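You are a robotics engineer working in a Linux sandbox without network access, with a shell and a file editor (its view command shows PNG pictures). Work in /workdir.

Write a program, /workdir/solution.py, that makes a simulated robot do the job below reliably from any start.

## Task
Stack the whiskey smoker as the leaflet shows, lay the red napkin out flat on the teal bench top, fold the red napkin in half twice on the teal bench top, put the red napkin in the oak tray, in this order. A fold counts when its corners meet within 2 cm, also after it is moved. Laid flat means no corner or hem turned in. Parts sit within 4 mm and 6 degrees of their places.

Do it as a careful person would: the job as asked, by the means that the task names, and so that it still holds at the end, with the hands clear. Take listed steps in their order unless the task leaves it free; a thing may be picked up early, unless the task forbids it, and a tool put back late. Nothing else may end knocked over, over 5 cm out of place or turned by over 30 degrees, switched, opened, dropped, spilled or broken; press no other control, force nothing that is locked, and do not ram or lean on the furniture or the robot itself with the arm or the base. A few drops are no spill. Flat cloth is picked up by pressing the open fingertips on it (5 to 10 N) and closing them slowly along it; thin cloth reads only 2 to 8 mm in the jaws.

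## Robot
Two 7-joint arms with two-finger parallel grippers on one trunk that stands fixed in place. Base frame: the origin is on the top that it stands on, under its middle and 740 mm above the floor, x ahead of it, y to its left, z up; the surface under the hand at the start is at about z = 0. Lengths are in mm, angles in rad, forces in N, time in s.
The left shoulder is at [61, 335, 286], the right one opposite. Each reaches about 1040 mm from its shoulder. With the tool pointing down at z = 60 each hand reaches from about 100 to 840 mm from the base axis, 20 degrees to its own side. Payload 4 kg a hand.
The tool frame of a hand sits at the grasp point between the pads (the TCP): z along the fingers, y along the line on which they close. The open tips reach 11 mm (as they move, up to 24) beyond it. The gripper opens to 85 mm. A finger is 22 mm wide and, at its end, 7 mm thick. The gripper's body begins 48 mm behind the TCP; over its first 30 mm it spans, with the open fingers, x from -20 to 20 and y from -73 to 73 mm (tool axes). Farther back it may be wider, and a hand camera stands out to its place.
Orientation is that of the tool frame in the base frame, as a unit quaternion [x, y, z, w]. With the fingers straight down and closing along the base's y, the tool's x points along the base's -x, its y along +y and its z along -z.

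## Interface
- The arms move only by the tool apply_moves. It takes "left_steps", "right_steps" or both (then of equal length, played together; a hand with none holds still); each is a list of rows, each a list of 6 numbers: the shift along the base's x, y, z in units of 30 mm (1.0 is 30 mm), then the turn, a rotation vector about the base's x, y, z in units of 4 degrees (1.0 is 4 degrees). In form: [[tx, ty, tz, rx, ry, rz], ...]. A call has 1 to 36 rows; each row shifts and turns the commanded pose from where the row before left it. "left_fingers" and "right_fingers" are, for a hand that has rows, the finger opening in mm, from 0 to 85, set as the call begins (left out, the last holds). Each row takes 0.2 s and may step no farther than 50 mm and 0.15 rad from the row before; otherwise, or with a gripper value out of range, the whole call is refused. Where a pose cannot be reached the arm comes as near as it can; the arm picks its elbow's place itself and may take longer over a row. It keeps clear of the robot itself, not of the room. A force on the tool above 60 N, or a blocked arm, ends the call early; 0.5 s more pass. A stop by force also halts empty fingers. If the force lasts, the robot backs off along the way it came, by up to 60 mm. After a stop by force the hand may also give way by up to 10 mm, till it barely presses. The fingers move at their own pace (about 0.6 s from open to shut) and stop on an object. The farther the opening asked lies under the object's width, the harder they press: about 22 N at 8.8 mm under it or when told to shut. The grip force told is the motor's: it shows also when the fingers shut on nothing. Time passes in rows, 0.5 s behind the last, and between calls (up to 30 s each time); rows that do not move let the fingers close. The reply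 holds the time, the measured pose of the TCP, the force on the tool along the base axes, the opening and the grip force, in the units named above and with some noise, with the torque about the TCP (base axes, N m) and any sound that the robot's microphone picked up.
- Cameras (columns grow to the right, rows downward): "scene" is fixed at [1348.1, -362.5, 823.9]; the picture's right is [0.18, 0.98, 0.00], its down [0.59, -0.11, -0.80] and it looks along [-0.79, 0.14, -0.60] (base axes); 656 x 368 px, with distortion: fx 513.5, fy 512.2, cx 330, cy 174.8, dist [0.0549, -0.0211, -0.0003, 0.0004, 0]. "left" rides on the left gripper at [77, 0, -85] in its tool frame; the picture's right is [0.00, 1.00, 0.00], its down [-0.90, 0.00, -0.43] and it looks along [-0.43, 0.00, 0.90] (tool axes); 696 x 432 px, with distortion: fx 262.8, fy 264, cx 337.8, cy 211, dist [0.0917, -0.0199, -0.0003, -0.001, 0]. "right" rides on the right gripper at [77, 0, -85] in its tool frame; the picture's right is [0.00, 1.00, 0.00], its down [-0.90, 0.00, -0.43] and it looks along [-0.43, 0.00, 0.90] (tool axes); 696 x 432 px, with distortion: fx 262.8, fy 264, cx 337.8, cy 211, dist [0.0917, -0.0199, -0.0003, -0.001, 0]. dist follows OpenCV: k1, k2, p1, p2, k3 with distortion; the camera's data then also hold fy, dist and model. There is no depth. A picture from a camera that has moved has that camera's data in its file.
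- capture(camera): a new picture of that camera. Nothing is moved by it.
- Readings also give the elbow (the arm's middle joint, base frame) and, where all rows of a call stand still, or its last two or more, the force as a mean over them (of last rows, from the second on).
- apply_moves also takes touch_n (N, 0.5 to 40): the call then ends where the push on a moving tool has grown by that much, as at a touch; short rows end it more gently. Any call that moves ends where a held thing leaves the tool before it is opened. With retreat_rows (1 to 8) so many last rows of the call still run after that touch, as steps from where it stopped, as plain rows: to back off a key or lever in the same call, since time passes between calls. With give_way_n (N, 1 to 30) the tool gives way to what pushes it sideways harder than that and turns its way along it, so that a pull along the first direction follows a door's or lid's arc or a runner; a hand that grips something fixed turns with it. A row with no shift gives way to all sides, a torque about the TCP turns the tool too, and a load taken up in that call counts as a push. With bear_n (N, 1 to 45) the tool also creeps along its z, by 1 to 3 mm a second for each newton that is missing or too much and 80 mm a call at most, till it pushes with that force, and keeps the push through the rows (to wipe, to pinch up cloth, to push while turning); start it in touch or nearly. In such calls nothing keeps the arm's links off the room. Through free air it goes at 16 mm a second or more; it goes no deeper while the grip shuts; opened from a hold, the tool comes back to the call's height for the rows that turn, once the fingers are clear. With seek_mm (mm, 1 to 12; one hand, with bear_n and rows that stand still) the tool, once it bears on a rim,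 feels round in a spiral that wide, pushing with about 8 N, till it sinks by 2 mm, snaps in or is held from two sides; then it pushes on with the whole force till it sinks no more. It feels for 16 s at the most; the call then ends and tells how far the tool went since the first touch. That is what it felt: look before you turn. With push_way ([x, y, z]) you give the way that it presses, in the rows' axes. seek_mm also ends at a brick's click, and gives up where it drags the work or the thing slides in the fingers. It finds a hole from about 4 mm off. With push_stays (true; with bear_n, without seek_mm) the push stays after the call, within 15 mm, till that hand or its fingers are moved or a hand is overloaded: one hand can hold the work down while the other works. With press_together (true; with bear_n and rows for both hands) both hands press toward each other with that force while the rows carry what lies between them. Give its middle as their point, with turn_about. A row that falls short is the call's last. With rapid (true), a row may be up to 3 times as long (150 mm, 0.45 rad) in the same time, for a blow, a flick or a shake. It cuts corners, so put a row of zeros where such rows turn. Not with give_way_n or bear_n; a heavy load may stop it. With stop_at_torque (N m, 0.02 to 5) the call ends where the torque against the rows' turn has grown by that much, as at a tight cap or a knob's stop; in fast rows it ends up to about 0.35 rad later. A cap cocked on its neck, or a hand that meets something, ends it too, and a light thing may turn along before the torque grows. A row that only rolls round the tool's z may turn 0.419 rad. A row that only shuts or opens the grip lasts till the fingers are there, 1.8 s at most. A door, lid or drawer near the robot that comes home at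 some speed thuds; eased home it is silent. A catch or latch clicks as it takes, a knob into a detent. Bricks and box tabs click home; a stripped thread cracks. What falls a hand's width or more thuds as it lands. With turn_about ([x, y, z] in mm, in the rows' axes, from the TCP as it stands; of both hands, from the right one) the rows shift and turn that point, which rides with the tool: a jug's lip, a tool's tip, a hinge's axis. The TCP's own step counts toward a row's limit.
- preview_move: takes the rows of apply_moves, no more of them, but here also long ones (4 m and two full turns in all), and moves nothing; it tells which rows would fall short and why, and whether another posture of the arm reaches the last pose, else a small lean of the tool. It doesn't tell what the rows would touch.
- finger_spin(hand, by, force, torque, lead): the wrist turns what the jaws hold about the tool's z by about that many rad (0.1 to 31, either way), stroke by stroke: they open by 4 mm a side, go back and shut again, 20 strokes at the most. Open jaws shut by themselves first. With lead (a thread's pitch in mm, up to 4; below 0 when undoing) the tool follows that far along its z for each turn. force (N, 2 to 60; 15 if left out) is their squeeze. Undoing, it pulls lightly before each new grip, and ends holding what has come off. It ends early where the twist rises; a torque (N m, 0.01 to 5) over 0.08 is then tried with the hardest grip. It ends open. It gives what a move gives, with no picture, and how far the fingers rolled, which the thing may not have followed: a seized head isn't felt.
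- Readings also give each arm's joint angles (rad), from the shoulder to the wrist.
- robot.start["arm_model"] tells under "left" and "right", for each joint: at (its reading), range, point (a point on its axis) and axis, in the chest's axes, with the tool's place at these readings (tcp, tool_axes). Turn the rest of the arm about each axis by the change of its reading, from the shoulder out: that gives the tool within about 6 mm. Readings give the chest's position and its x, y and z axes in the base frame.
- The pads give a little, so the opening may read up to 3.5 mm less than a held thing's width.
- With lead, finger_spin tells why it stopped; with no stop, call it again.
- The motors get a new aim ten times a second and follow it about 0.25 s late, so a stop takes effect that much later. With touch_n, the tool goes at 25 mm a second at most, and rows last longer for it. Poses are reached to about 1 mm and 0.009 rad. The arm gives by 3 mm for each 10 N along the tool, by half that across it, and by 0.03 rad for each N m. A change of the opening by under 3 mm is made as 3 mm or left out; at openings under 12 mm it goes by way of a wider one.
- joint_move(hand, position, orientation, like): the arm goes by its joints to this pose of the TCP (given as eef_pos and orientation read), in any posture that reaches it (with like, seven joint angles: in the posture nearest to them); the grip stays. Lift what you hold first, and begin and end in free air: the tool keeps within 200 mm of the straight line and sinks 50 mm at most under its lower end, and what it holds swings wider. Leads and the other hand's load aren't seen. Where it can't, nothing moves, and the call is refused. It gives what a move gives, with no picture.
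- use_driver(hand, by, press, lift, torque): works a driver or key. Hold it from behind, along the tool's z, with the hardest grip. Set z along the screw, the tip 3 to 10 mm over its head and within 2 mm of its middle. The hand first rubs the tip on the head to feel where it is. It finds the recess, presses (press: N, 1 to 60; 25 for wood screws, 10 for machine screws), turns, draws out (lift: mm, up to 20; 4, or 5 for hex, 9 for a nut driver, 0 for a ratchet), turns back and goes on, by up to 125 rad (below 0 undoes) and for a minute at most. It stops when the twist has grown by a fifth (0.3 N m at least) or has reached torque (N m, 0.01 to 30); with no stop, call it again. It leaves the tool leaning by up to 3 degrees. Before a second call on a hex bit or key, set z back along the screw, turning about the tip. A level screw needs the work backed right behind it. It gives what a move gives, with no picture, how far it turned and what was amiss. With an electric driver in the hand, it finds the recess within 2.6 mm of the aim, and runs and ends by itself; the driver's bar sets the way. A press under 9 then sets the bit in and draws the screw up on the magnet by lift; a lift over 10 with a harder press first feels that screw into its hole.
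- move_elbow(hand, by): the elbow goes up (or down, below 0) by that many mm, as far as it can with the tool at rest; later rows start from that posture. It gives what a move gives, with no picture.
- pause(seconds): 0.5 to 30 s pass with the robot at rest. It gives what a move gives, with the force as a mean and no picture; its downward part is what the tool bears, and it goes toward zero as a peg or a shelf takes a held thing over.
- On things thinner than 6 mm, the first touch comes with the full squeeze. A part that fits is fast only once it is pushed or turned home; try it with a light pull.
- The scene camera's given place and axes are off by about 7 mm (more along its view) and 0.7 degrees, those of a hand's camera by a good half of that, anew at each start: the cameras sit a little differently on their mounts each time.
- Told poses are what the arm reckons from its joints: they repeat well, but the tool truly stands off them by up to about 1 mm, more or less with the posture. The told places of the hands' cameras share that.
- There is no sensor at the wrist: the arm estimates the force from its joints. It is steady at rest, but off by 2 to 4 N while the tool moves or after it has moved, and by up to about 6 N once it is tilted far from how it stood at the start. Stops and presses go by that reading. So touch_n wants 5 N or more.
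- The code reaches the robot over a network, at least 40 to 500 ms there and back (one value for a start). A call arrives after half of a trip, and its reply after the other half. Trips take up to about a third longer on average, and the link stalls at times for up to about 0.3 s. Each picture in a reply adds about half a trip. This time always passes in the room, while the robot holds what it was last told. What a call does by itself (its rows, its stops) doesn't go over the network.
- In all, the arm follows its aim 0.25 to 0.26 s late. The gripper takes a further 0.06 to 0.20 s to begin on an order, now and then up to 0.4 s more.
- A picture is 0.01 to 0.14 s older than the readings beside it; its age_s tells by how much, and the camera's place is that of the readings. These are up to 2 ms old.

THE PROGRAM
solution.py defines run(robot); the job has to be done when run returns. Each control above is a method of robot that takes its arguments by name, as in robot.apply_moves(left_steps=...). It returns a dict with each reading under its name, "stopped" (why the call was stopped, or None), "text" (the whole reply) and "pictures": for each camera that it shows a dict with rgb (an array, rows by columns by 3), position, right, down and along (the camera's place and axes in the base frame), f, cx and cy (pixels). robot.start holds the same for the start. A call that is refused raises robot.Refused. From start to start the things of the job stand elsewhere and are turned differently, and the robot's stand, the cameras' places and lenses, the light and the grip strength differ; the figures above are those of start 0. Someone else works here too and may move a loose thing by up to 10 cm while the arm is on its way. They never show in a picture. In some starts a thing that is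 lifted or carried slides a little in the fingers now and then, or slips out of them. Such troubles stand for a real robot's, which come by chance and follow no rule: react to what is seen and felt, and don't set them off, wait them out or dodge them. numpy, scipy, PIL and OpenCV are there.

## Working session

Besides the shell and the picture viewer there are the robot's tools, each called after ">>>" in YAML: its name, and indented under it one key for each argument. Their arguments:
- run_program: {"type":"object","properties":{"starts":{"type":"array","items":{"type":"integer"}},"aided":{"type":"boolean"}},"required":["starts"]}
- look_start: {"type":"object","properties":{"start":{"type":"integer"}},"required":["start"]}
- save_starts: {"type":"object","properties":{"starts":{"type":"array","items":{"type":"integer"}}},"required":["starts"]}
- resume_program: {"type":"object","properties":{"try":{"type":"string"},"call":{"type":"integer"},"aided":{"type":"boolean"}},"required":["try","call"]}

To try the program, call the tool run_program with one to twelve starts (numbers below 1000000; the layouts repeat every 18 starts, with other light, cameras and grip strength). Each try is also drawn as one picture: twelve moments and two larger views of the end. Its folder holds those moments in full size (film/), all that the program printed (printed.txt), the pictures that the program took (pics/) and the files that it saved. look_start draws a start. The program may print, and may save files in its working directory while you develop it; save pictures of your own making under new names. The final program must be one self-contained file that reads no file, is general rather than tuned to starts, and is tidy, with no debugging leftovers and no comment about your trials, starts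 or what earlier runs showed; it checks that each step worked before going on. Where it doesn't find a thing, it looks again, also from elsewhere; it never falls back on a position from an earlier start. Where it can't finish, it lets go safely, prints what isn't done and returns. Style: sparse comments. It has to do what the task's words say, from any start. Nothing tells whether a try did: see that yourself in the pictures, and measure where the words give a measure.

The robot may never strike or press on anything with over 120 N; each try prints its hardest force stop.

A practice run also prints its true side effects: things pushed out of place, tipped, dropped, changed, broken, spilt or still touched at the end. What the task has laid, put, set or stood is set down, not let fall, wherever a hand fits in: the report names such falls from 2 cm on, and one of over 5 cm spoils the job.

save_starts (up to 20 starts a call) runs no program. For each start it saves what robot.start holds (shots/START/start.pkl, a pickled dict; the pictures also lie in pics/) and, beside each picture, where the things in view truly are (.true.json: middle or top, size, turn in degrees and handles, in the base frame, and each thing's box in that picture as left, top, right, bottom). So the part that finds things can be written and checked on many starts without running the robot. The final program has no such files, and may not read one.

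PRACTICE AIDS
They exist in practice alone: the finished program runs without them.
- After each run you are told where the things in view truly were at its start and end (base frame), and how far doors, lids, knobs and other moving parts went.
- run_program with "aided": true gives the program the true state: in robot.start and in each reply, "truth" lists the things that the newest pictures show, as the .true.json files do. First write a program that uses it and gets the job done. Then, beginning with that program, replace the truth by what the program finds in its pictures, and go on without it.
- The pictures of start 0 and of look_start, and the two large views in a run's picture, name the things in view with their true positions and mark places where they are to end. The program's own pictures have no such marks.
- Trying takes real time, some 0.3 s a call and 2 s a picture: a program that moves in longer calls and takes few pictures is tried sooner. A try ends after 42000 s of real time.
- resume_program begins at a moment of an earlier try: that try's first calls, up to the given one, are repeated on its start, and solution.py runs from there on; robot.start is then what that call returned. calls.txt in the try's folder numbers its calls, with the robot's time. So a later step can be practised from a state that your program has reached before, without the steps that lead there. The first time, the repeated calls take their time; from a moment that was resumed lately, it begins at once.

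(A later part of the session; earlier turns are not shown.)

```bash
cd /workdir; cat src/a_core.py src/b_parts.py
```

```text
"""Stack the whiskey smoker, lay the napkin flat, fold it twice and put it in the tray.

Work is planned in bench coordinates (mm): u along the bench's front edge, v toward
that edge, z up. A hand's heading is where its camera looks: 0 along +v, 90 along +u.
"""
from collections import namedtuple
from itertools import permutations, product

import cv2
import numpy as np
from scipy import ndimage
from scipy.optimize import least_squares
from scipy.spatial.distance import cdist
from scipy.spatial.transform import Rotation

TRAY_SIDE, TRAY_RIM, TRAY_FLOOR = 245, 25, 6
SIDE, HALF, CHECK, LAYER = 332, 168, 31.5, 0.55
HAND_LENGTH, WRIST_REACH = 310, (265, 718)
HANDS = ('left', 'right')
MIRROR = {'left': -1, 'right': 1}
DOWN = Rotation.from_quat([0, 1, 0, 0])
Pose = namedtuple('Pose', 'u v z heading pitch roll spin', defaults=(0.0, 0.0, 0.0))


class Failed(Exception):
    pass


class Blocked(Failed):
    pass


def norm(a):
    return np.linalg.norm(a, axis=-1)


def unit(a):
    return a / np.maximum(norm(a), 1e-9)[..., None]


def cross(a, b):
    return a[..., 0] * b[..., 1] - a[..., 1] * b[..., 0]


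def way(heading):
    return np.stack([np.sin(np.radians(heading)), np.cos(np.radians(heading))], -1)


def heading_of(d):
    return np.degrees(np.arctan2(d[0], d[1]))


def wrap(angle):
    return (angle + 180) % 360 - 180


def at_height(uv, z):
    uv = np.asarray(uv, float)
    return np.concatenate([uv, np.broadcast_to(z, uv.shape[:-1])[..., None]], -1)


def tip_reach(opening):
    """How far the fingertips stand beyond the TCP."""
    return np.sqrt(57.15 ** 2 - (opening / 2 - 5.3) ** 2) - 32.4


class Frame:
    def __init__(self, origin=(0, 0), yaw=0.0):
        self.origin, self.yaw = at_height(origin, 0), yaw
        c, s = np.cos(np.radians(yaw)), np.sin(np.radians(yaw))
        self.axes = np.array([[-s, c, 0], [c, s, 0], [0, 0, 1]])

    def to_base(self, p):
        return np.asarray(p, float) @ self.axes + self.origin

    def from_base(self, p):
        return (np.asarray(p, float) - self.origin) @ self.axes.T

    def rotation(self, pose):
        lean = Rotation.from_euler('ZYX', [self.yaw + pose.heading, pose.pitch, pose.roll], degrees=True)
        return lean * DOWN * Rotation.from_euler('z', pose.spin, degrees=True)


class Grid:
    """A raster over the bench: columns along u, rows along v."""

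    def __init__(self, low, high, step):
        self.low, self.step = np.array(low, float), step
        self.uv = np.stack(np.meshgrid(np.arange(low[0], high[0], step), np.arange(low[1], high[1], step)), -1)
        self.shape = self.uv.shape[:2]

    def place(self, pixel):
        return self.low + np.asarray(pixel, float) * self.step

    def read(self, image, uv):
        return sample(image, (np.asarray(uv) - self.low) / self.step)

    def disc(self, radius):
        n = 2 * int(round(radius / self.step)) + 1
        return cv2.getStructuringElement(cv2.MORPH_ELLIPSE, (n, n))

    def grow(self, mask, radius):
        return (cv2.dilate if radius > 0 else cv2.erode)(np.uint8(mask), self.disc(abs(radius))) > 0

    def ring_mean(self, image, inner, outer):
        n = int(outer / self.step) + 1
        r = np.hypot(*np.mgrid[-n:n + 1, -n:n + 1]) * self.step
        kernel = np.float32((r >= inner) & (r <= outer))
        return cv2.filter2D(np.float32(image), -1, kernel / kernel.sum(), borderType=cv2.BORDER_CONSTANT)


def sample(image, pixels, method=cv2.INTER_LINEAR):
    pixels = np.float32(np.clip(pixels, -9, 9999))
    flat = pixels.reshape(-1, pixels.shape[-2] if pixels.ndim > 1 else 1, 2)
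    out = cv2.remap(np.float32(image), flat[..., 0], flat[..., 1], method)
    return out.reshape(pixels.shape[:-1] + image.shape[2:])


def largest(mask):
    labels, n = ndimage.label(mask)
    if n == 0:
        return np.zeros(mask.shape, bool)
    return labels == 1 + np.argmax(np.bincount(labels.ravel())[1:])


def outline(mask):
    found = cv2.findContours(np.uint8(mask), cv2.RETR_EXTERNAL, cv2.CHAIN_APPROX_NONE)[0]
    return max(found, key=len)[:, 0]


class View:
    def __init__(self, picture, frame):
        self.picture, self.frame = picture, frame
        self.rgb = np.float32(picture['rgb']) + 6
        self.free = np.ones(self.rgb.shape[:2], np.uint8)
        self.lens = np.array([[picture['f'], 0, picture['cx']], [0, picture['fy'], picture['cy']], [0, 0, 1.0]])
        self.position = np.array(picture['position'])
        self.axes = np.array([picture[k] for k in ('right', 'down', 'along')])

    @property
    def eye(self):
        return self.frame.from_base(self.position)

    def project(self, points):
        d = (self.frame.to_base(points) - self.position) @ self.axes.T
        x, y = np.moveaxis(d[..., :2] / np.maximum(d[..., 2:], 1e-3), -1, 0)
        k1, k2, p1, p2, k3 = self.picture['dist']
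        r2 = np.minimum(x * x + y * y, 3.0)
        s = 1 + r2 * (k1 + r2 * (k2 + r2 * k3))
        x, y = x * s + 2 * p1 * x * y + p2 * (r2 + 2 * x * x), y * s + p1 * (r2 + 2 * y * y) + 2 * p2 * x * y
        return np.stack([x, y], -1) * self.lens.diagonal()[:2] + self.lens[:2, 2]

    def hit(self, pixels, z):
        """Where the rays of these pixels meet the level z."""
        xy = cv2.undistortPoints(np.float64(pixels).reshape(-1, 1, 2), self.lens, np.float64(self.picture['dist']))
        rays = at_height(xy[:, 0], 1) @ self.axes @ self.frame.axes.T
        eye = self.eye
        return (eye[:2] + rays[:, :2] * ((z - eye[2]) / rays[:, 2])[:, None]).reshape(np.shape(pixels))

    def colours(self, uv, z):
        """Colours at these places, and whether the camera has a free view of them."""
        pixels = self.project(at_height(uv, z))
        return np.maximum(sample(self.rgb, pixels, cv2.INTER_CUBIC), 1), sample(self.free, pixels) > 0.99


class HandView(View):
    """A picture of a hand's camera, without the fingers and with the error of its mount taken out."""

    def __init__(self, picture, frame, tcp, rotation, opening, mount):
        super().__init__(picture, frame)
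        self.tcp, self.rotation = np.array(tcp), rotation
        self.remount(mount)
        tip, half = tip_reach(opening), opening / 2
        for side in (-1, 1):
            finger = [(x, side * y, z) for x, y, z in (
                (13, half - 2, tip + 2), (13, half + 9, tip + 2), (-13, half - 2, tip + 2), (-13, half + 9, tip + 2),
                (-13, half - 2, tip - 40), (15, half + 16, tip - 38))]
            link = [(x, side * y, z) for x in (-20, 21) for y, z in (
                (half - 2, tip - 36), (half + 26, tip - 38), (76, -62), (0, -52), (0, -75))]
            for points in (finger, link):
                pixels = self.project(frame.from_base(self.tcp + rotation.apply(points)))
                cv2.fillConvexPoly(self.free, cv2.convexHull(np.int32(np.clip(pixels, -3000, 3000))), 0)
        self.free = cv2.erode(self.free, np.ones((11, 11), np.uint8), borderValue=0)

    def remount(self, mount):
        self.position = self.picture['position'] + self.rotation.apply(mount[:3])
        turn = Rotation.from_rotvec(self.rotation.apply(np.radians(mount[3:])))
        self.axes = turn.apply([self.picture[k] for k in ('right', 'down', 'along')])


def greenness(rgb):
    return (rgb[..., 1] - rgb[..., 0]) / (rgb[..., 1] + rgb[..., 0])


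def yellowness(rgb):
    return (rgb[..., 1] - rgb[..., 2]) / (rgb[..., 1] + rgb[..., 2])


def tints(rgb, seen):
    """Greenness and yellowness, both counted from the bench top's."""
    rgb = cv2.GaussianBlur(rgb, (0, 0), 0.8)
    green, yellow = greenness(rgb), yellowness(rgb)
    top = seen & (green > 0.04) & (yellow < 0.15)
    if top.sum() < 50:
        return green - 0.12, yellow - 0.06
    return green - np.percentile(green[top], 35), yellow - np.median(yellow[top])


def is_teal(green, yellow):
    return (green > -0.06) & (yellow < 0.09)


def redness(green, yellow):
    """About 0 for the bench top and for wood, and 0.25 or more for the napkin."""
    return -green - 1.25 * yellow


# An edge is a circle on top of a wall; seat is the height of the part's foot in the stack.
Edge = namedtuple('Edge', 'kind radius top bottom')
Part = namedtuple('Part', 'name radius height seat grip_width grip_tips edges')
COASTER = Part('slate coaster', 58, 18, 0, 0, 0, (Edge('rim', 58, 16, 0), Edge('hole', 28.2, 18, 18)))
GLASS = Part('tasting glass', 30, 66, 11, 58, 30, (Edge('ring', 28, 66, 66),))
CHIMNEY = Part('smoker chimney', 31, 36, 69, 42, 18,
               (Edge('hole', 12.5, 36, 36), Edge('rim', 21, 36, 36), Edge('rim', 31, 14, 8)))
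BASKET = Part('chip basket', 15, 24, 91, 30, 15.5, (Edge('rim', 15, 24, 24),))
LID = Part('smoker lid', 22, 32, 105, 18, 20, (Edge('rim', 9, 32, 32), Edge('rim', 22, 15, 0)))
COASTER_RIM = COASTER._replace(edges=COASTER.edges[:1])
PARTS = (COASTER, GLASS, CHIMNEY, BASKET, LID)
# The wooden parts as cylinders (radius, bottom, top), the widest first, and their tilt when they lie on their side.
PROFILES = {CHIMNEY: ((31, 8, 14), (25.5, 0, 8), (21, 14, 36)), LID: ((22, 0, 15), (9, 19, 27), (6, 15, 31))}
LYING_TILT = {CHIMNEY: 115, LID: 133}


def spot_part(view, part, grid):
    """The likeliest place of a part that stands on the bench, and how well it fits (0 to 1)."""
    rgb, seen = view.colours(grid.uv, {GLASS: 22, BASKET: 24}.get(part, 16))
    green, yellow = tints(rgb, seen)
    teal = is_teal(green, yellow) & seen
    r = part.radius
    if part is GLASS:
        pale = np.clip(-green / 0.05, 0, 1) * (seen & (green > -0.17) & (np.abs(yellow) < 0.06))
        clear = grid.ring_mean(teal & (green > -0.025), 42, 54)
        score = np.square(grid.ring_mean(pale, 0, 19) * np.clip(4 * (clear - 0.48), 0, 1))
    else:
        if part is COASTER:
            own = (green > -0.24) & (yellow < 0.025)
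        else:
            own = (green > -0.42) & (yellow > (-0.04 if part is BASKET else 0.035))
        own &= seen & ~teal
        score = grid.ring_mean(own, 0.45 * r, 0.9 * r) + grid.ring_mean(teal, r + 4, r + 11) - 1
        if part is BASKET:
            score -= grid.ring_mean(~teal, r + 2, r + 6)
    best = np.unravel_index(np.argmax(score), grid.shape)
    return grid.uv[best], score[best]


def edge_strength(view, centre, edge, heights, directions, offsets):
    """Strength of an edge along each direction, at each offset from its radius."""
    span = 2.6 if edge.kind == 'ring' else 0.7
    radii = edge.radius + offsets[:, None] + np.array([-span, 0, span])
    rgb, seen = view.colours(centre + directions[:, None] * radii.ravel()[:, None], heights[:, None])
    inner, middle, outer = np.moveaxis(np.log(rgb).reshape(len(directions), len(offsets), 3, 3), 2, 0)
    step = outer - inner
    if edge.kind == 'ring':
        shades = np.array([[1, 0, 0], [2.5, -2.5, 0]]).T
        strength = np.max((middle - (inner + outer) / 2) @ shades - 0.25 * np.abs(step @ shades), -1)
    elif edge.kind == 'hole':
        strength = step.mean(-1)
    else:
        strength = norm(step @ np.array([[1.5, -1.5, 0], [0, 0.7, -0.7], [0.25, 0.1, 0]]).T)
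    return strength * seen.all(1)[:, None]


def fit_part(view, part, guess, foot=0.0, reach=6.0, scales=(1.0,)):
    """The exact place of a part near guess, and the share of its edges that agree."""
    around = way(np.arange(0, 360, 5))
    centre, eye = np.array(guess, float), view.eye
    for span, step in ((reach, 0.5), (2.0, 0.25)):
        offsets = np.arange(-1.5 * span - 6, 1.5 * span + 6.01, 0.25)
        rays, radii, strengths = [], [], []
        for edge in part.edges:
            points = centre + around * edge.radius
            heights = foot + np.where(((eye[:2] - points) * around).sum(1) > 0, edge.bottom, edge.top)
            shown = np.ones(len(around), bool)
            for other in part.edges:
                if other.top > edge.top + 3:
                    rise = (foot + other.top - heights) / (eye[2] - heights)
                    shown &= norm(points + (eye[:2] - points) * rise[:, None] - centre) > other.radius + 2
            rays.append(around[shown])
            radii.append(np.full(shown.sum(), edge.radius))
            strengths.append(edge_strength(view, centre, edge, heights[shown], around[shown], offsets))
        rays, radii, strengths = np.concatenate(rays), np.concatenate(radii), np.concatenate(strengths)
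        rows = np.arange(len(rays))
        votes = strengths / (np.abs(strengths).max(1, keepdims=True) + 0.04)
        shifts = Grid((-span, -span), (span + 0.01, span + 0.01), step).uv.reshape(-1, 2)
        trials = np.concatenate([at_height(shifts, scale - 1) for scale in scales])
        slopes = np.c_[rays, radii]
        index = np.int32(np.round((trials @ slopes.T - offsets[0]) / 0.25))
        best = trials[np.argmax(votes[rows, index].sum(1))]
        start, centre = centre, centre + best[:2]
    peaks = np.where(np.abs(offsets - (slopes @ best)[:, None]) <= 1.5, strengths, -1).argmax(1)
    before, top, after = (strengths[rows, peaks + k] for k in (-1, 0, 1))
    good = (top > 0.025) & (top >= before) & (top >= after)
    if good.sum() < 12:
        return centre, 0.0
    found = offsets[peaks] + 0.125 * (before - after) / np.minimum(before - 2 * top + after, -1e-6)
    fit = least_squares(lambda x: np.r_[slopes[good] @ x - found[good], 10 * (x[2] - best[2])], best,
                        loss='cauchy', f_scale=0.4)
    return start + fit.x[:2], np.sum(np.abs(fit.fun[:-1]) < 0.8) / len(rays)


def fit_mount(views, places, known=False):
    """The error of a camera's mount (mm and degrees, tool axes), from parts seen from several sides."""
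    mount = np.zeros(6)
    parts = list(places)
    centres = np.array([places[p] for p in parts])
    for rough in (True, False):
        sights = []
        for view in views:
            view.remount(mount)
            for i, part in enumerate(parts):
                if norm(view.eye[:2] - centres[i]) < 1.1 * (view.eye[2] - part.height):
                    if rough:
                        around = Grid(centres[i] - part.radius - 50, centres[i] + part.radius + 50, 2.0)
                        guess, score = spot_part(view, part, around)
                        if score < 0.55 or norm(guess - centres[i]) > 35:
                            continue
                        centre, share = fit_part(view, part, guess, reach=10, scales=np.arange(0.92, 1.09, 0.02))
                    else:
                        centre, share = fit_part(view, part, centres[i], reach=3)
                    if share > 0.5:
                        sights.append((view, i, view.project(at_height(centre, part.height))))

        def misses(x):
            for view in views:
                view.remount(x[:6])
            found = x[6:].reshape(-1, 2)
            off = [(view.hit(pixel, parts[i].height) - found[i]) * 200 / (view.eye[2] - parts[i].height + 50)
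                   for view, i, pixel in sights]
            return np.r_[np.ravel(off), x[:3] / 25, x[3:6] / 2, (found - centres).ravel() / (2 if known else 200)]

        fit = least_squares(misses, np.r_[mount, centres.ravel()], loss='soft_l1', f_scale=0.3, x_scale='jac')
        mount, centres = fit.x[:6], fit.x[6:].reshape(-1, 2)
    error = np.percentile(np.abs(fit.fun[:2 * len(sights)]), 80) if len(sights) >= 4 else np.inf
    return mount, dict(zip(parts, centres)), error


def wood_outline(view, part, guess):
    """Points along the rays that graze a wooden part near guess."""
    grid = Grid(guess - 90, guess + 90, 0.5)
    rgb, seen = view.colours(grid.uv, 20)
    green, yellow = tints(cv2.GaussianBlur(rgb, (0, 0), 1.0), seen)
    wood = seen & (green < -0.09) & (yellow > 0.03) & (redness(green, yellow) < 0.3)
    labels, _ = ndimage.label(ndimage.binary_fill_holes(grid.grow(grid.grow(wood, -2), 2)))
    near = labels[(norm(grid.uv - guess) < part.radius + 8) & (labels > 0)]
    if len(near) < 1000:
        return np.zeros((0, 41, 3))
    points = grid.place(outline(labels == np.bincount(near).argmax())[::8])
    points = at_height(points[grid.read(grid.grow(seen, -2), points) > 0.99], 20)
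    return points[:, None] + unit(points - view.eye)[:, None] * np.linspace(-50, 50, 41)[:, None]


def fit_pose(views, part, guess):
    """The foot and the axis of a wooden part that lies anyhow, and the share of its outlines that agree."""
    rays = np.concatenate([wood_outline(view, part, guess) for view in views])
    if len(rays) < 60:
        return None, None, 0
    radii, bottoms, tops = np.array(PROFILES[part], float).T

    def misses(x):
        offsets = rays - x[:3]
        along = offsets @ unit(x[3:])
        aside = np.sqrt(np.maximum(np.square(offsets).sum(-1) - along ** 2, 0))
        along = along[..., None] + part.height / 2
        outside = np.maximum(aside[..., None] - radii, np.maximum(bottoms - along, along - tops))
        return np.r_[outside.min((1, 2)), norm(x[3:]) - 1]

    def cost(fit):
        rise = unit(fit.x[3:])[2]
        lowest = fit.x[2] + np.min((np.array([bottoms, tops]) - part.height / 2) * rise - radii * np.sqrt(1 - rise ** 2))
        return fit.cost + 10 * max(-lowest - 3, 0) + 2 * max(lowest - 4, 0)

    middle = np.r_[np.median(rays[:, 20, :2], 0), 20]
    axes = [(0, 0, 1), (0, 0, -1)] + [(*way(heading), z) for heading in range(0, 360, 60) for z in (0.5, -0.5)]
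    fit = min((least_squares(misses, np.r_[middle, unit(np.array(axis))], loss='cauchy', x_scale=[20] * 3 + [1] * 3, max_nfev=25)
               for axis in axes), key=cost)
    axis = unit(fit.x[3:])
    return fit.x[:3] - axis * part.height / 2, axis, np.mean(np.abs(fit.fun) < 1.5)
```

```bash
cd /workdir; cat src/c_arms.py src/d_stack.py
```

```text
class Arms:
    """Moves and looks, in bench coordinates."""

    def __init__(self, robot):
        self.robot, self.state, self.frame = robot, robot.start, Frame()
        self.mount = {hand: np.zeros(6) for hand in HANDS}
        chest = np.array(robot.start['chest position'])
        self.shoulders = {hand: chest + robot.start['arm_model'][hand]['point'][1] for hand in HANDS}

    def shoulder(self, hand):
        return self.frame.from_base(self.shoulders[hand])[:2]

    def outward(self, hand, uv):
        return heading_of(np.asarray(uv) - self.shoulder(hand))

    def unwound(self, hand, pose):
        """The wrist cannot turn through the heading that points straight away from the shoulder."""
        outward = self.outward(hand, pose[:2])
        return pose._replace(heading=outward + (pose.heading - outward) % 360)

    def can_head(self, hand, uv, heading, margin=25):
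        return abs(wrap(heading - self.outward(hand, uv))) > margin

    def attitude(self, hand, pose):
        """The tool's rotation at a pose, leaning as far as it takes to keep the wrist within reach."""
        rotation = self.frame.rotation(pose)
        arm, tool = self.frame.to_base(pose[:3]) - self.shoulders[hand], rotation.apply([0, 0, 1])
        cosines = (arm @ arm + HAND_LENGTH ** 2 - np.square(WRIST_REACH)) / (2 * norm(arm) * HAND_LENGTH)
        angle = np.arccos(unit(arm) @ tool)
        excess = angle - np.clip(angle, *np.arccos(np.clip(cosines, -1, 1)))
        return Rotation.from_rotvec(unit(np.cross(tool, arm)) * excess) * rotation

    def rotation(self, hand):
        return Rotation.from_quat(self.state[hand + '_orientation'])

    def pose(self, hand):
        """A steep slant is told as roll and spin for the left hand, and as pitch for the right one."""
        rises = self.rotation(hand).as_matrix()[2]
        spin = wrap(heading_of(rises) + 90) - 90 if hand == 'left' and rises[2] > -0.7 else 0
        unspun = self.rotation(hand) * Rotation.from_euler('z', -spin, degrees=True)
        yaw, pitch, roll = (unspun * DOWN.inv()).as_euler('ZYX', degrees=True)
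        pose = Pose(*self.frame.from_base(self.state[hand + '_eef_pos']), yaw - self.frame.yaw, pitch, roll, spin)
        pose = self.unwound(hand, pose)
        wound = np.degrees(self.state[hand + '_joint angles'][6]) * MIRROR[hand]
        slip = wound + 180 - (pose.heading - spin - self.outward(hand, pose[:2]))
        return pose._replace(heading=pose.heading + 360 * round(slip / 360))

    def width(self, hand):
        return self.state[hand + '_width']

    def look(self, hand):
        picture = self.robot.capture(camera=hand)['pictures'][hand]
        return HandView(picture, self.frame, self.state[hand + '_eef_pos'], self.rotation(hand), self.width(hand),
                        self.mount[hand])

    def play(self, rows, fingers=None, **options):
        for first in range(0, len(next(iter(rows.values()))), 36):
            steps = {hand + '_steps': np.array(rows[hand][first:first + 36], float).tolist() for hand in rows}
            steps.update({hand + '_fingers': float(w) for hand, w in (fingers or {}).items() if first == 0})
            self.state = self.robot.apply_moves(**steps, **options)
            if self.state['stopped']:
                break
        return self.state['stopped']

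    def row(self, *shift):
        return np.r_[np.array(shift) @ self.frame.axes / 30, 0, 0, 0]

    def rest(self, hands, rows=2, opening=None, **options):
        fingers = None if opening is None else {hand: opening for hand in hands}
        return self.play({hand: np.zeros((rows, 6)) for hand in hands}, fingers, **options)

    def glide(self, paths, speed=45, fingers=None, settle=0, **options):
        """Both hands pass through their poses in step. Returns why they were stopped, if they were."""
        now = {hand: self.pose(hand) for hand in paths}
        turned = {hand: self.rotation(hand) for hand in paths}
        rows = {hand: [] for hand in paths}
        for i in range(max(map(len, paths.values()))):
            aims = {hand: self.unwound(hand, path[min(i, len(path) - 1)]) for hand, path in paths.items()}
            spans = {hand: np.subtract(aims[hand], now[hand]) for hand in paths}
            count = int(max(max(norm(s[:3]) / speed, norm(s[3:]) / 8) for s in spans.values())) + 1
            for hand, span in spans.items():
                shift = span[:3] @ self.frame.axes / count
                for k in range(1, count + 1):
                    rotation = self.attitude(hand, Pose(*(now[hand] + span * k / count)))
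                    turn = (rotation * turned[hand].inv()).as_rotvec(degrees=True)
                    turn *= min(1, 8.5 / max(norm(turn), 1e-9))
                    turned[hand] = Rotation.from_rotvec(turn, degrees=True) * turned[hand]
                    rows[hand].append(np.r_[shift / 30, turn / 4])
            now = aims
        return self.play({hand: rows[hand] + [np.zeros(6)] * settle for hand in rows}, fingers, **options)

    def miss(self, hand, pose):
        turn = (self.attitude(hand, pose) * self.rotation(hand).inv()).magnitude()
        return max(norm(np.subtract(self.pose(hand)[:3], pose[:3])), np.degrees(turn) / 2)

    def move(self, speed=45, fingers=None, within=3.0, **paths):
        """Glides and makes sure of the arrival. Returns False where a held thing left the fingers."""
        paths = {hand: [path] if isinstance(path, Pose) else list(path) for hand, path in paths.items()}
        for _ in range(4):
            stopped = self.glide(paths, speed, fingers, settle=int(within < 2))
            if stopped and 'left the tool' in stopped:
                return False
            if stopped:
                raise Blocked('an arm was stopped on its way: ' + stopped)
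            paths, fingers = {hand: path[-1:] for hand, path in paths.items()}, None
            if all(self.miss(hand, path[0]) <= within for hand, path in paths.items()):
                return True
        if any(self.miss(hand, path[0]) > 12 for hand, path in paths.items()):
            raise Blocked('a pose is out of reach')
        return True

    def raised(self, hand, z):
        pose = self.pose(hand)
        return pose._replace(z=max(z, pose.z))

    def travel(self, height, fingers=None, **poses):
        """Up to that height, across, and down to the poses."""
        return self.move(fingers=fingers, **{hand: [self.raised(hand, height), pose._replace(z=max(height, pose.z)), pose]
                                             for hand, pose in poses.items()})

    def take_posture(self, hand, pose):
        """Goes to a pose with the elbow up and the wrist unwound."""
        pose = self.unwound(hand, pose)
        outward = self.outward(hand, pose[:2])
        swing, wrist = np.radians([outward + self.frame.yaw, pose.heading - outward - 180]) * MIRROR[hand]
        try:
            self.state = self.robot.joint_move(
                hand=hand, position=self.frame.to_base(pose[:3]).tolist(),
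                orientation=self.frame.rotation(pose).as_quat().tolist(),
                like=[float(swing), 0.5, 0.0, 1.1, 0.0, 1.5, float(wrist)])
        except self.robot.Refused:
            self.move(**{hand: pose})
            self.raise_elbow(hand)

    def straighten(self, hand):
        """Brings an arm in free air back to its usual posture."""
        joints = self.state[hand + '_joint angles']
        if joints[5] < 0.3 or abs(joints[2]) > 1.0:
            self.take_posture(hand, self.pose(hand))
        self.raise_elbow(hand)

    def raise_elbow(self, hand):
        try:
            self.state = self.robot.move_elbow(hand=hand, by=200)
        except self.robot.Refused:
            pass

    def let_go(self):
        """Lowers a hand that still holds something till it touches, opens it and lifts it clear."""
        for hand in HANDS:
            if self.width(hand) > 0.6 and self.state[hand + '_gripper_force'] > 5:
                self.glide({hand: [self.pose(hand)._replace(z=tip_reach(0) + 5)]}, 10, touch_n=8)
                self.rest([hand], 2, min(self.width(hand) + 25, 85))
            self.glide({hand: [self.raised(hand, 220)]}, 30)


def find_front_edge(views, frame):
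    """The bench's long edge beyond the work, as a frame whose v = 0 lies on it."""
    grid = Grid((-1000, -200), (700, 1100), 3.0)
    teal, other = np.zeros((2,) + grid.shape, bool)
    for view in views:
        rgb, seen = view.colours(grid.uv, 0)
        mask = is_teal(*tints(rgb, seen))
        teal |= seen & mask
        other |= seen & ~mask
    top = largest(grid.grow(grid.grow(teal, -9), 9))
    points = outline(top)
    corners = grid.place(cv2.approxPolyDP(cv2.convexHull(points), 4, True)[:, 0])
    points = grid.place(points[grid.grow(other & ~teal, 6)[points[:, 1], points[:, 0]]])
    middle, best = grid.uv[top].mean(0), np.zeros((0, 2))
    for a, b in zip(corners, np.roll(corners, 1, 0)):
        normal = unit(np.array([b[1] - a[1], a[0] - b[0]]))
        on_edge = points[np.abs((points - a) @ normal) < 12]
        if ((a - middle) @ normal) * (middle @ normal) > 0 and len(on_edge) > len(best):
            best = on_edge
    if len(best) < 100:
        return None
    line = cv2.fitLine(np.float32(best), cv2.DIST_HUBER, 0, 0.01, 0.01).ravel()
    normal = np.array([line[1], -line[0]]) * np.sign((line[2:] - middle) @ [line[1], -line[0]])
    return Frame(frame.to_base(at_height(line[2:] + 3 * normal, 0))[:2], frame.yaw + heading_of(normal))


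def find_tray(view, grid):
    """Corners of the tray's rim."""
    rgb, seen = view.colours(grid.uv, TRAY_RIM)
    green, yellow = tints(rgb, seen)
    wood = seen & ~is_teal(green, yellow) & (redness(green, yellow) < 0.2) & (yellow > 0.0)
    labels, count = ndimage.label(ndimage.binary_fill_holes(grid.grow(grid.grow(wood, -4), 4)))
    for i in 1 + np.nonzero(np.bincount(labels.ravel())[1:] * grid.step ** 2 > 0.6 * TRAY_SIDE ** 2)[0]:
        box = cv2.minAreaRect(np.float32(grid.uv[grid.grow(grid.grow(labels == i, -30), 30)]))
        if np.all(np.abs(np.array(box[1]) - TRAY_SIDE) < 20):
            return np.float64(cv2.boxPoints((box[0], (TRAY_SIDE, TRAY_SIDE), box[2])))
    return None


def hand_shape(opening):
    """Points on the outside of the gripper and its camera, in tool axes."""
    tip, half = tip_reach(opening), opening / 2
    points = [(x * a, y * b, z) for a in (-1, 0, 1) for b in (-1, 1) for x, y, z in (
        (11, half + 8, tip), (12, half + 15, tip - 36), (20, max(half + 31, 55), -30), (20, max(half + 31, 62), -70))]
    points += [(*d * 47, z) for d in way(np.arange(0, 360, 30)) for z in (-78, -140, -220)]
    points += [(x, y, z) for x in (60, 82, 105) for y in (-30, 0, 30) for z in (-66, -110)]
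    return np.array(points, float)


class Bench:
    """What stands where."""

    def __init__(self, arms):
        self.arms = arms
        self.places, self.stacked = {}, [COASTER]
        self.front = self.tray = self.back = self.end = None

    def hand_points(self, pose, opening):
        frame = self.arms.frame
        return pose[:3] + frame.rotation(pose).apply(hand_shape(opening)) @ frame.axes.T

    def room(self, pose, opening, skip=()):
        """The least gap between a hand at this pose and the parts, the leaflet and what lies past the bench's end."""
        points = self.hand_points(pose, opening)
        gap = np.min(points[:, 1] - np.interp(points[:, 0], *self.back) + 0.36 * points[:, 2])
        gap = min(gap, points[:, 0].min() - self.end + 70)
        for part in PARTS:
            if part not in skip:
                stacked = part in self.stacked
                beside = norm(points[:, :2] - self.places[COASTER if stacked else part]) - part.radius
                gap = min(gap, np.maximum(beside, points[:, 2] - part.height - part.seat * stacked).min())
        return gap

    def look_for(self, part):
        """A picture of the right hand in which things of a colour like this part's are masked."""
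        view = self.arms.look('right')
        for other in {CHIMNEY, BASKET, LID} - {part} if part in PROFILES else ():
            stacked = other in self.stacked
            ring = self.places[COASTER if stacked else other] + (other.radius + 2) * way(np.arange(0, 360, 15))
            pixels = view.project(np.concatenate([at_height(ring, other.seat * stacked + z) for z in (0, other.height)]))
            cv2.fillConvexPoly(view.free, cv2.convexHull(np.int32(np.clip(pixels, -3000, 3000))), 0)
        return view

    def is_tray(self, uv, margin=0):
        return np.all((uv > self.tray.min(0) - margin) & (uv < self.tray.max(0) + margin), -1)

    def is_top(self, uv, margin=0):
        """Whether these places are on the bench top, clear of the tray and the front edge."""
        return ~self.is_tray(uv, margin) & (uv[..., 1] < self.front - margin)

    def find_back(self, view):
        """For each u, how far forward the leaflet and other tall things stand."""
        grid = Grid((-600, -500), (170, -60), 2.0)
        rgb, seen = view.colours(grid.uv, 0)
        green, yellow = tints(rgb, seen)
        taken = seen & ~is_teal(green, yellow) & ~grid.grow(largest(seen & (redness(green, yellow) > 0.25)), 14)
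        for part, place in self.places.items():
            for z in (0, part.height / 2, part.height):
                taken &= norm(grid.uv - view.hit(view.project(at_height(place, z)), 0)) > part.radius + 10
        taken = grid.grow(largest(grid.grow(taken, -8)), 12) & taken
        reach = np.where(taken, grid.uv[..., 1], -500).max(0)
        self.back = grid.uv[0, :, 0], ndimage.maximum_filter1d(reach, 11)

    def find_end(self, view):
        grid = Grid((-900, -150), (0, self.front), 4.0)
        rgb, seen = view.colours(grid.uv, 0)
        self.end = grid.uv[largest(grid.grow(seen & is_teal(*tints(rgb, seen)), -8)), 0].min() - 8

    def survey(self):
        arms = self.arms
        arms.glide({hand: [arms.raised(hand, 380)] for hand in HANDS}, fingers=dict(left=85, right=85))
        arms.take_posture('left', Pose(80, 300, 400, 45))
        arms.take_posture('right', Pose(-290, 590, 400, 45))
        grid = Grid((-750, 150), (250, 950), 2.0)
        views, best = [], {}
        for pose in (Pose(-290, 590, 400, 45), Pose(-300, 520, 380, 45, 12), Pose(-400, 600, 380, 45, 5),
                     Pose(-200, 620, 360, 45), Pose(-300, 450, 380, 45, 12)):
            arms.move(right=pose)
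            views.append(arms.look('right'))
            for part in PARTS:
                place, score = spot_part(views[-1], part, grid)
                share = fit_part(views[-1], part, place, reach=10, scales=(0.96, 1, 1.04))[1]
                if score > 0.55 and share > 0.3 and score > best.get(part, 0):
                    self.places[part], best[part] = place, score
            if len(self.places) == len(PARTS) and len(views) > 1:
                break
        else:
            raise Failed('not found: ' + ', '.join(part.name for part in PARTS if part not in self.places))
< truncated lines 287-385 >
...      ahead, across, along = rotation.inv().apply(axis @ arms.frame.axes)
            tilt = wrap(np.degrees(np.arctan2(ahead, -along)) - 30) + 30
            lean = (rotation * arms.frame.rotation(pose).inv()).magnitude()
            room = min(self.bench.room(self.backed(pose, back), Stacker.opening(2 * radius), [part]) for back in (0, 35, 70))
            end = np.clip(tilt, -15, 62)
            if abs(tilt - end) > 56:
                end = np.clip(tilt - np.sign(tilt) * LYING_TILT[part], -30, 62)
            options.append((min(abs(tilt - end), 140) / 25 + 40 * across ** 2 + 30 * lean + max(8 - room, 0)
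                            + abs(pitch) / 90 + abs(turn - 180) / 400, pose, end))
        return min(options)[1:]

    def berth(self, part, views, pitch):
        """A pose at that pitch over bare bench top, with room for the hand and around the part."""
        arms, bench, grid = self.arms, self.bench, Grid((-600, -300), (200, self.bench.front), 4.0)
        bare = norm(grid.uv - bench.places[part]) < part.radius + 5
        for view in views:
            rgb, seen = view.colours(grid.uv, 0)
            bare |= seen & is_teal(*tints(rgb, seen))
        clear = ndimage.distance_transform_edt(np.pad(grid.grow(grid.grow(bare, 4), -4), 1))[1:-1, 1:-1] * grid.step

        def cost(pose):
            points = bench.hand_points(pose, 85)
            room = min(bench.room(pose, 85, [part]), bench.room(self.backed(pose, 150), 0) - 30,
                       grid.read(clear, points[points[:, 2] < 50, :2]).min())
            return max(20 - room, 0) + max(90 - grid.read(clear, pose[:2]), 0) / 4 + norm(pose[:2]) / 25

        spots = grid.uv[::5, ::5][clear[::5, ::5] >= min(50, 0.8 * clear.max())]
        spots = sorted(spots, key=lambda spot: max(abs(norm(spot - arms.shoulder(self.hand)) - 570), 100))[:150]
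        return min((Pose(*spot, 30, arms.outward(self.hand, spot) + turn, pitch)
                    for spot in spots for turn in (110, 130, 150)), key=cost)

    def turn_up(self, part, views, foot, axis):
        arms, width = self.arms, 2 * PROFILES[part][0][0]
        pose, pitch = self.grip(part, foot, axis)
        end = self.berth(part, views, pitch)
        arms.travel(160, {self.hand: Stacker.opening(width)}, right=self.backed(pose, 70))
        if not arms.glide({self.hand: [pose]}, 10, touch_n=9) or arms.miss(self.hand, pose) < 5:
            arms.rest([self.hand], 3, width - 12)
            if abs(arms.width(self.hand) - width) < 6:
                path = [self.backed(pose, 70), pose._replace(z=165), end._replace(z=165, pitch=pose.pitch), end._replace(z=75)]
                if arms.move(right=path, speed=30, within=8):
                    arms.glide({self.hand: [end._replace(z=10)]}, 5, touch_n=7)
                self.bench.places[part] = np.array(arms.pose(self.hand)[:2])
        arms.rest([self.hand], 2, Stacker.opening(width))
        away = self.backed(arms.pose(self.hand), 50)
        arms.move(right=[away, away._replace(z=170), away._replace(z=200, pitch=0)], speed=30, within=8)


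class Stacker:
    hand = 'right'

    def __init__(self, arms, bench):
        self.arms, self.bench, self.righter = arms, bench, Righter(arms, bench)
        self.feet = dict.fromkeys(PARTS, 0)

    def stance(self, part, uv, foot, prefer=None):
        """The pose that grips a part there with the most room around the hand."""
        arms = self.arms
        outward = arms.outward(self.hand, uv)
        pitch = np.degrees(np.arcsin(np.clip((norm(uv - arms.shoulder(self.hand)) - 630) / 310, 0, 0.4)))
        if prefer is not None:
            pitch = prefer.pitch
        z = foot + part.grip_tips + tip_reach(part.grip_width) * np.cos(np.radians(pitch)) + 0.19 * pitch
        skip = [part] + [p for p in self.bench.stacked if p.seat + p.height < foot + 15]
        poses = [Pose(*uv, z, outward + 180 + turn, pitch) for turn in range(-120, 121, 15)]
        return max(poses, key=lambda pose: min(self.bench.room(pose, self.opening(part.grip_width), skip), 18)
                   - abs(pose.heading - outward - 180) / (30 if pitch < 3 else 8))

    @staticmethod
    def opening(width):
        return min(width + 22, 85)

    def search(self, part):
        """Finds a loose part anew and, if it is a wooden one that has fallen over, stands it up."""
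        for _ in range(7):
            self.find(part)
            if part not in PROFILES or self.feet[part]:
                return
            views = self.righter.look_around(part)
            foot, axis, share = fit_pose(views, part, self.bench.places[part])
            if share < 0.5:
                return
            self.bench.places[part] = (foot + axis * part.height / 2)[:2]
            if axis[2] > 0.97:
                self.feet[part] = COASTER.height * (foot[2] > 9)
                return
            try:
                self.righter.turn_up(part, views, foot, axis)
            except Blocked:
                self.arms.let_go()
            self.arms.straighten(self.hand)
        raise Failed(f'the {part.name} could not be stood up again')

    def find(self, part):
        """Looks for a loose part from higher up, and from several sides if need be."""
        arms, last = self.arms, self.bench.places[part]
        for turn, z in ((180, 300), (90, 380), (270, 380)):
            spot = last + unit(arms.shoulder(self.hand) - last) * max(0, norm(last - arms.shoulder(self.hand)) - 560)
            arms.travel(200, right=Pose(*spot, z, arms.outward(self.hand, spot) + turn, 8), fingers={self.hand: 85})
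            view = self.bench.look_for(part)
            place, score = spot_part(view, part, Grid(last - z, last + z, 2.0))
            place, share = fit_part(view, COASTER_RIM if part is COASTER else part, place, reach=10)
            if score > 0.35 if part in PROFILES else score > 0.55 and share > 0.35:
                self.bench.places[part], self.feet[part] = place, 0
                return
        if part is COASTER or not self.search_stack(part):
            raise Failed(f'the {part.name} was not found')

    def search_stack(self, part):
        """Looks from two sides for a part that has landed on the coaster or the stack."""
        arms, bench = self.arms, self.bench
        at, under, views, best = bench.places[COASTER], bench.stacked[-1], [], 0.45
        for turn in (130, 230):
            arms.travel(200, right=Pose(*at, part.seat + 170, arms.outward(self.hand, at) + turn))
            views.append(arms.look(self.hand))
        guesses = Grid(at - 84, at + 85, 14.0).uv.reshape(-1, 2)
        for foot in {0, 9, COASTER.height, part.seat, under.seat + under.height}:
            for guess in guesses[norm(guesses - at) < (90 if foot <= COASTER.height else 30)]:
                place, share = fit_part(views[0], part, guess, foot, reach=9)
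                if share > best:
                    again, agreed = fit_part(views[1], part, place, foot)
                    score = min(share, agreed) - norm(again - place) / 20
                    if score > best:
                        bench.places[part], self.feet[part], best = again, foot, score
        return best > 0.45

    def measure_top(self, pitch, as_seat=False):
        """Where the stack's uppermost part has its axis. The seat round the basket is the chimney's."""
        arms, bench = self.arms, self.bench
        top = bench.stacked[-1]
        shape = CHIMNEY._replace(edges=CHIMNEY.edges[1:]) if as_seat and top is BASKET else top
        for attempt in range(3):
            at = bench.places[COASTER]
            heading = arms.outward(self.hand, at) + 180 + (0, 50, -50)[attempt]
            arms.travel(top.seat + top.height + 70, right=Pose(*at, top.seat + top.height + 75, heading, pitch))
            view = arms.look(self.hand)
            base, share = fit_part(view, COASTER_RIM, at, reach=8)
            if share > 0.35:
                centre, share = fit_part(view, shape, base, shape.seat, reach=5)
                bench.places[COASTER] = base
                if share > 0.45:
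                    return centre
            else:
                self.search(COASTER)
        return None

    def sight(self, part):
        """The exact place of a loose part under the hand, if both its edges and its colour are there."""
        view, foot = self.arms.look(self.hand), self.feet[part]
        place, share = fit_part(view, part, self.bench.places[part], foot)
        rough, score = spot_part(view, part, Grid(place - 70, place + 70, 2.0))
        return place if share > 0.45 and (foot or score > 0.3 and norm(rough - place) < 30) else None

    def pick(self, part):
        """Returns the pose of the grip and how far the part's axis stands off it."""
        arms, bench, opening = self.arms, self.bench, self.opening(part.grip_width)
        clear = max(p.height + p.seat * (p in bench.stacked) for p in PARTS) + 50
        for _ in range(7):
            top = self.feet[part] + part.height
            pose = self.stance(part, bench.places[part], self.feet[part])
            arms.travel(clear, {self.hand: opening}, right=pose._replace(z=top + 65))
            place = self.sight(part)
            if place is not None:
                bench.places[part] = place
                pose = pose._replace(u=place[0], v=place[1])
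                arms.move(right=pose._replace(z=top + 32))
                if not arms.glide({self.hand: [pose]}, 10, touch_n=9) or arms.pose(self.hand).z < pose.z + 3:
                    arms.move(right=pose, within=1.3)
                    arms.rest([self.hand], 3, max(part.grip_width - 12, 0))
                    if abs(arms.width(self.hand) - part.grip_width) < 4:
                        held = arms.pose(self.hand)
                        along = way(held.heading)
                        return held, along * ((place - held[:2]) @ along)
                    arms.rest([self.hand], 2, opening)
            self.search(part)
        raise Failed(f'the {part.name} could not be picked up')

    def set_down(self, pose, entry):
        """Lowers the held part; where it lands on a rim up to entry higher, feels for the seat. True if it is seated."""
        arms = self.arms
        if not arms.move(right=pose._replace(z=pose.z + entry + 6), within=1.0):
            return False
        for _ in range(3):
            stopped = arms.glide({self.hand: [pose._replace(z=pose.z - 6)]}, 4, touch_n=7)
            if not stopped or arms.pose(self.hand).z < pose.z + entry - 2:
                break
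            if arms.pose(self.hand).z < pose.z + entry + 4:
                arms.rest([self.hand], 2, bear_n=8, seek_mm=5, push_way=[0, 0, -1])
                break
        return -5 < arms.pose(self.hand).z - pose.z < entry - 2

    def make_room(self):
        """Pushes the coaster, with the glass in it, out of the napkin's way."""
        arms, bench = self.arms, self.bench
        loose = [p for p in PARTS if p not in bench.stacked]

        def pusher(centre, ahead, gap):
            return Pose(*(centre - gap * ahead), tip_reach(50) + 6, heading_of(ahead))

        def cost(aim):
            line, start = np.linspace(at, aim, 20)[4:], pusher(at, unit(aim - at), 76)
            gap = min(norm(line - bench.places[p]).min() - p.radius - COASTER.radius for p in loose)
            stay = min(norm(aim - bench.places[p]) - p.radius - COASTER.radius for p in loose)
            return (0.2 * norm(aim - at) + max(aim[0] + HALF + 160, 0) + 20 * max(10 - gap, 0) + max(45 - stay, 0)
                    + 20 * max(8 - bench.room(start, 50, bench.stacked), 0)
                    + 500 * (not arms.can_head(self.hand, aim, start.heading, 20)))

        for _ in range(3):
            at = bench.places[COASTER]
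            if at[0] < -HALF - 145:
                return
            aim = min(Grid((-HALF - 190, -80), (-HALF - 146, bench.front - 72), 8.0).uv.reshape(-1, 2), key=cost)
            ahead = unit(aim - at)
            start = pusher(at, ahead, 76)
            arms.travel(150, {self.hand: 50}, right=start._replace(z=70))
            arms.glide({self.hand: [start]}, 10, touch_n=8)
            if arms.pose(self.hand).z < start.z + 6:
                arms.move(right=[pusher(aim, ahead, 63), pusher(aim, ahead, 80)], speed=10)
                bench.places[COASTER] = aim
            arms.move(right=arms.raised(self.hand, 150))
            self.measure_top(0)
        if bench.places[COASTER][0] > -HALF - 110:
            raise Failed('the coaster could not be moved aside')

    def holds(self, part):
        return self.arms.width(self.hand) > part.grip_width - 4

    def tallest_on_way(self, part):
        bench = self.bench
        line = np.linspace(bench.places[part], bench.places[COASTER], 20)
        loose = [p.height for p in PARTS[len(bench.stacked) + 1:] if norm(line - bench.places[p]).min() < p.radius + 55]
        return max(loose + [p.seat + p.height for p in bench.stacked])

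    def add(self, part):
        arms, bench = self.arms, self.bench
        under = bench.stacked[-1]
        entry = under.seat + under.height - part.seat
        for _ in range(5):
            aim = self.measure_top(self.stance(part, bench.places[part], 0).pitch, as_seat=True)
            if aim is None and not self.feet[part]:
                raise Failed(f'the {under.name} is not in its place')
            held, offset = self.pick(part)
            pose = self.stance(part, bench.places[COASTER] if aim is None else aim, part.seat, held)
            offset = way(pose.heading) * (offset @ way(held.heading))
            pose = Pose(*(pose[:2] - offset), held.z - self.feet[part] + part.seat, *pose[3:])
            height = held.z - self.feet[part] + self.tallest_on_way(part) + 13
            if arms.travel(height, right=pose._replace(z=height)) and self.holds(part) and self.set_down(pose, entry):
                released = arms.pose(self.hand)
                arms.rest([self.hand], 2, self.opening(part.grip_width))
                bench.stacked.append(part)
                centre = self.measure_top(0)
                if centre is not None and norm(centre - bench.places[COASTER]) < (4.5 if part is BASKET else 3.5):
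                    return
                bench.stacked.pop()
                arms.move(right=released._replace(z=height + 30))
                arms.glide({self.hand: [released]}, 10, touch_n=9)
                arms.rest([self.hand], 3, max(part.grip_width - 12, 0))
            height = max(height, arms.pose(self.hand).z + entry + 10)
            if self.holds(part) and arms.travel(height, right=held._replace(z=held.z + 25)):
                arms.glide({self.hand: [held._replace(z=held.z - 6)]}, 5, touch_n=7)
                arms.rest([self.hand], 2, self.opening(part.grip_width))
            else:
                self.search(part)
        raise Failed(f'the {part.name} could not be seated')

    def run(self):
        for part in PARTS[1:]:
            self.add(part)
            if part is GLASS:
                self.make_room()
```

```bash
cd /workdir; sed -n 128,232p src/d_stack.py; ls runs/055_start130 runs/055_start130/pics | head -60; cat runs/055_start130/printed.txt
```

```text
                break
        else:
            raise Failed('not found: ' + ', '.join(part.name for part in PARTS if part not in self.places))
        self.calibrate(views[0])
        views[1].remount(arms.mount['right'])
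        self.settle_frame(views[0])
        views[1].frame = arms.frame
        self.find_back(views[1])
        self.find_end(views[1])

    def calibrate(self, overview):
        arms = self.arms
        views = [overview]
        for attempt in range(3):
            at = self.places[COASTER]
            for heading, z in ((70, 230), (70, 130), (170, 130), (260, 130)):
                arms.move(right=Pose(*at, z + 15 * attempt, arms.outward('right', at) + heading))
                views.append(arms.look('right'))
            mount, places, error = fit_mount(views, self.places)
            if error < 0.45:
                break
            arms.travel(300, right=Pose(*at, 380, arms.outward('right', at) + 180))
            views = [arms.look('right')]
            for part in PARTS:
                self.places[part] = spot_part(views[0], part, Grid(self.places[part] - 200, self.places[part] + 200, 2.0))[0]
        else:
            raise Failed('the right camera could not be calibrated')
        arms.mount['right'], self.places = mount, places
        overview.remount(mount)
        at = places[COASTER]
        toward = unit(arms.shoulder('left') - at)
        aside = at - 200 * toward + 170 * unit(arms.shoulder('right') - at)
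        arms.travel(340, right=Pose(*aside, 340, arms.outward('right', aside) + 180))
        short = max(norm(arms.shoulder('left') - at) - 770, 0)
        for attempt in range(3):
            views = []
            for gap, z, turn, pitch in ((150, 220, -70, 0), (110, 280, 0, 20), (90, 130, 0, 15), (150, 200, 60, 0)):
                spot = at + toward * (gap + short + 15 * attempt)
                arms.move(left=Pose(*spot, z, heading_of(toward) + turn, pitch))
                views.append(arms.look('left'))
            mount, _, error = fit_mount(views, places, known=True)
            if error < 1.0:
                break
            for part in PARTS:
                place, score = spot_part(views[1], part, Grid(places[part] - 170, places[part] + 170, 2.0))
                if score > 0.55 and norm(place - places[part]) > 25:
                    places[part] = place
        else:
            raise Failed('the left camera could not be calibrated')
        arms.mount['left'] = mount

    def settle_frame(self, overview):
        """Finds the front edge and the tray, and puts the origin where the napkin will lie flat."""
        arms, old = self.arms, self.arms.frame
        for shift in ((0, 0), (-60, 60), (60, 30)):
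            arms.travel(330, left=Pose(110 + shift[0], 270 + shift[1], 400, 45, 5))
            view = arms.look('left')
            frame = find_front_edge([overview, view], old)
            if frame is not None:
                view.frame = frame
                tray = find_tray(view, Grid((-700, -600), (900, -8), 2.0))
                view.frame = old
                if tray is not None:
                    break
        else:
            raise Failed('the bench or the tray was not found')
        origin = np.array([tray[:, 0].min() - 28 - HALF, -HALF - 22])
        arms.frame = Frame(frame.to_base(at_height(origin, 0))[:2], frame.yaw)
        self.tray, self.front = tray - origin, -origin[1]
        self.places = {part: arms.frame.from_base(old.to_base(at_height(place, 0)))[:2]
                       for part, place in self.places.items()}


class Righter:
    """Stands up a wooden part that has fallen over, by up to a quarter turn with each grip."""
    hand = 'right'

    def __init__(self, arms, bench):
        self.arms, self.bench = arms, bench

    def look_around(self, part):
        arms, bench, views = self.arms, self.bench, []
        at = bench.places[part]
        for heading in arms.outward(self.hand, at) + np.array([50, 135, 225, 310]):
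            poses = [Pose(*(at - gap * way(heading)), z, heading) for gap in (90, 40, -10, -50) for z in (110, 140, 170, 200)]
            arms.travel(160, {self.hand: 85}, right=max(poses, key=lambda pose: min(bench.room(pose, 85), 25)))
            views.append(bench.look_for(part))
        return views

    def backed(self, pose, distance):
        frame = self.arms.frame
        return Pose(*(pose[:3] - frame.rotation(pose).apply([0, 0, distance]) @ frame.axes.T), *pose[3:])

    def grip(self, part, foot, axis):
        """A grip across the part's widest ring, and the pitch that stands it up or else lays it on its side."""
        arms, (radius, bottom, top) = self.arms, PROFILES[part][0]
        centre, options = foot + axis * (bottom + top) / 2, []
        for turn, pitch in product(range(15, 350, 10), (-30, -15, 0, 15)):
            pose = Pose(*centre, arms.outward(self.hand, centre[:2]) + turn, pitch)
            pose = self.backed(pose, tip_reach(2 * radius) - 9)
            rotation = arms.attitude(self.hand, pose)
            ahead, across, along = rotation.inv().apply(axis @ arms.frame.axes)
            tilt = wrap(np.degrees(np.arctan2(ahead, -along)) - 30) + 30
            lean = (rotation * arms.frame.rotation(pose).inv()).magnitude()
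            room = min(self.bench.room(self.backed(pose, back), Stacker.opening(2 * radius), [part]) for back in (0, 35, 70))
runs/055_start130:
calls.txt
film
film.png
log.txt
pics
printed.txt
solution.py
v001.pkl
v002.pkl
v003.pkl
v004.pkl
v005.pkl
v006.pkl
v007.pkl
v008.pkl
v009.pkl
v010.pkl
v011.pkl
v012.pkl
v013.pkl
v014.pkl

runs/055_start130/pics:
000_left.json
000_left.png
000_right.json
000_right.png
000_scene.json
000_scene.png
006_right.json
006_right.png
008_right.json
008_right.png
010_right.json
010_right.png
013_right.json
013_right.png
015_right.json
015_right.png
018_right.json
018_right.png
022_left.json
022_left.png
025_left.json
025_left.png
027_left.json
027_left.png
029_left.json
029_left.png
032_left.json
032_left.png
034_right.json
034_right.png
037_right.json
037_right.png
039_right.json
039_right.png
the slate coaster is not in its place
```

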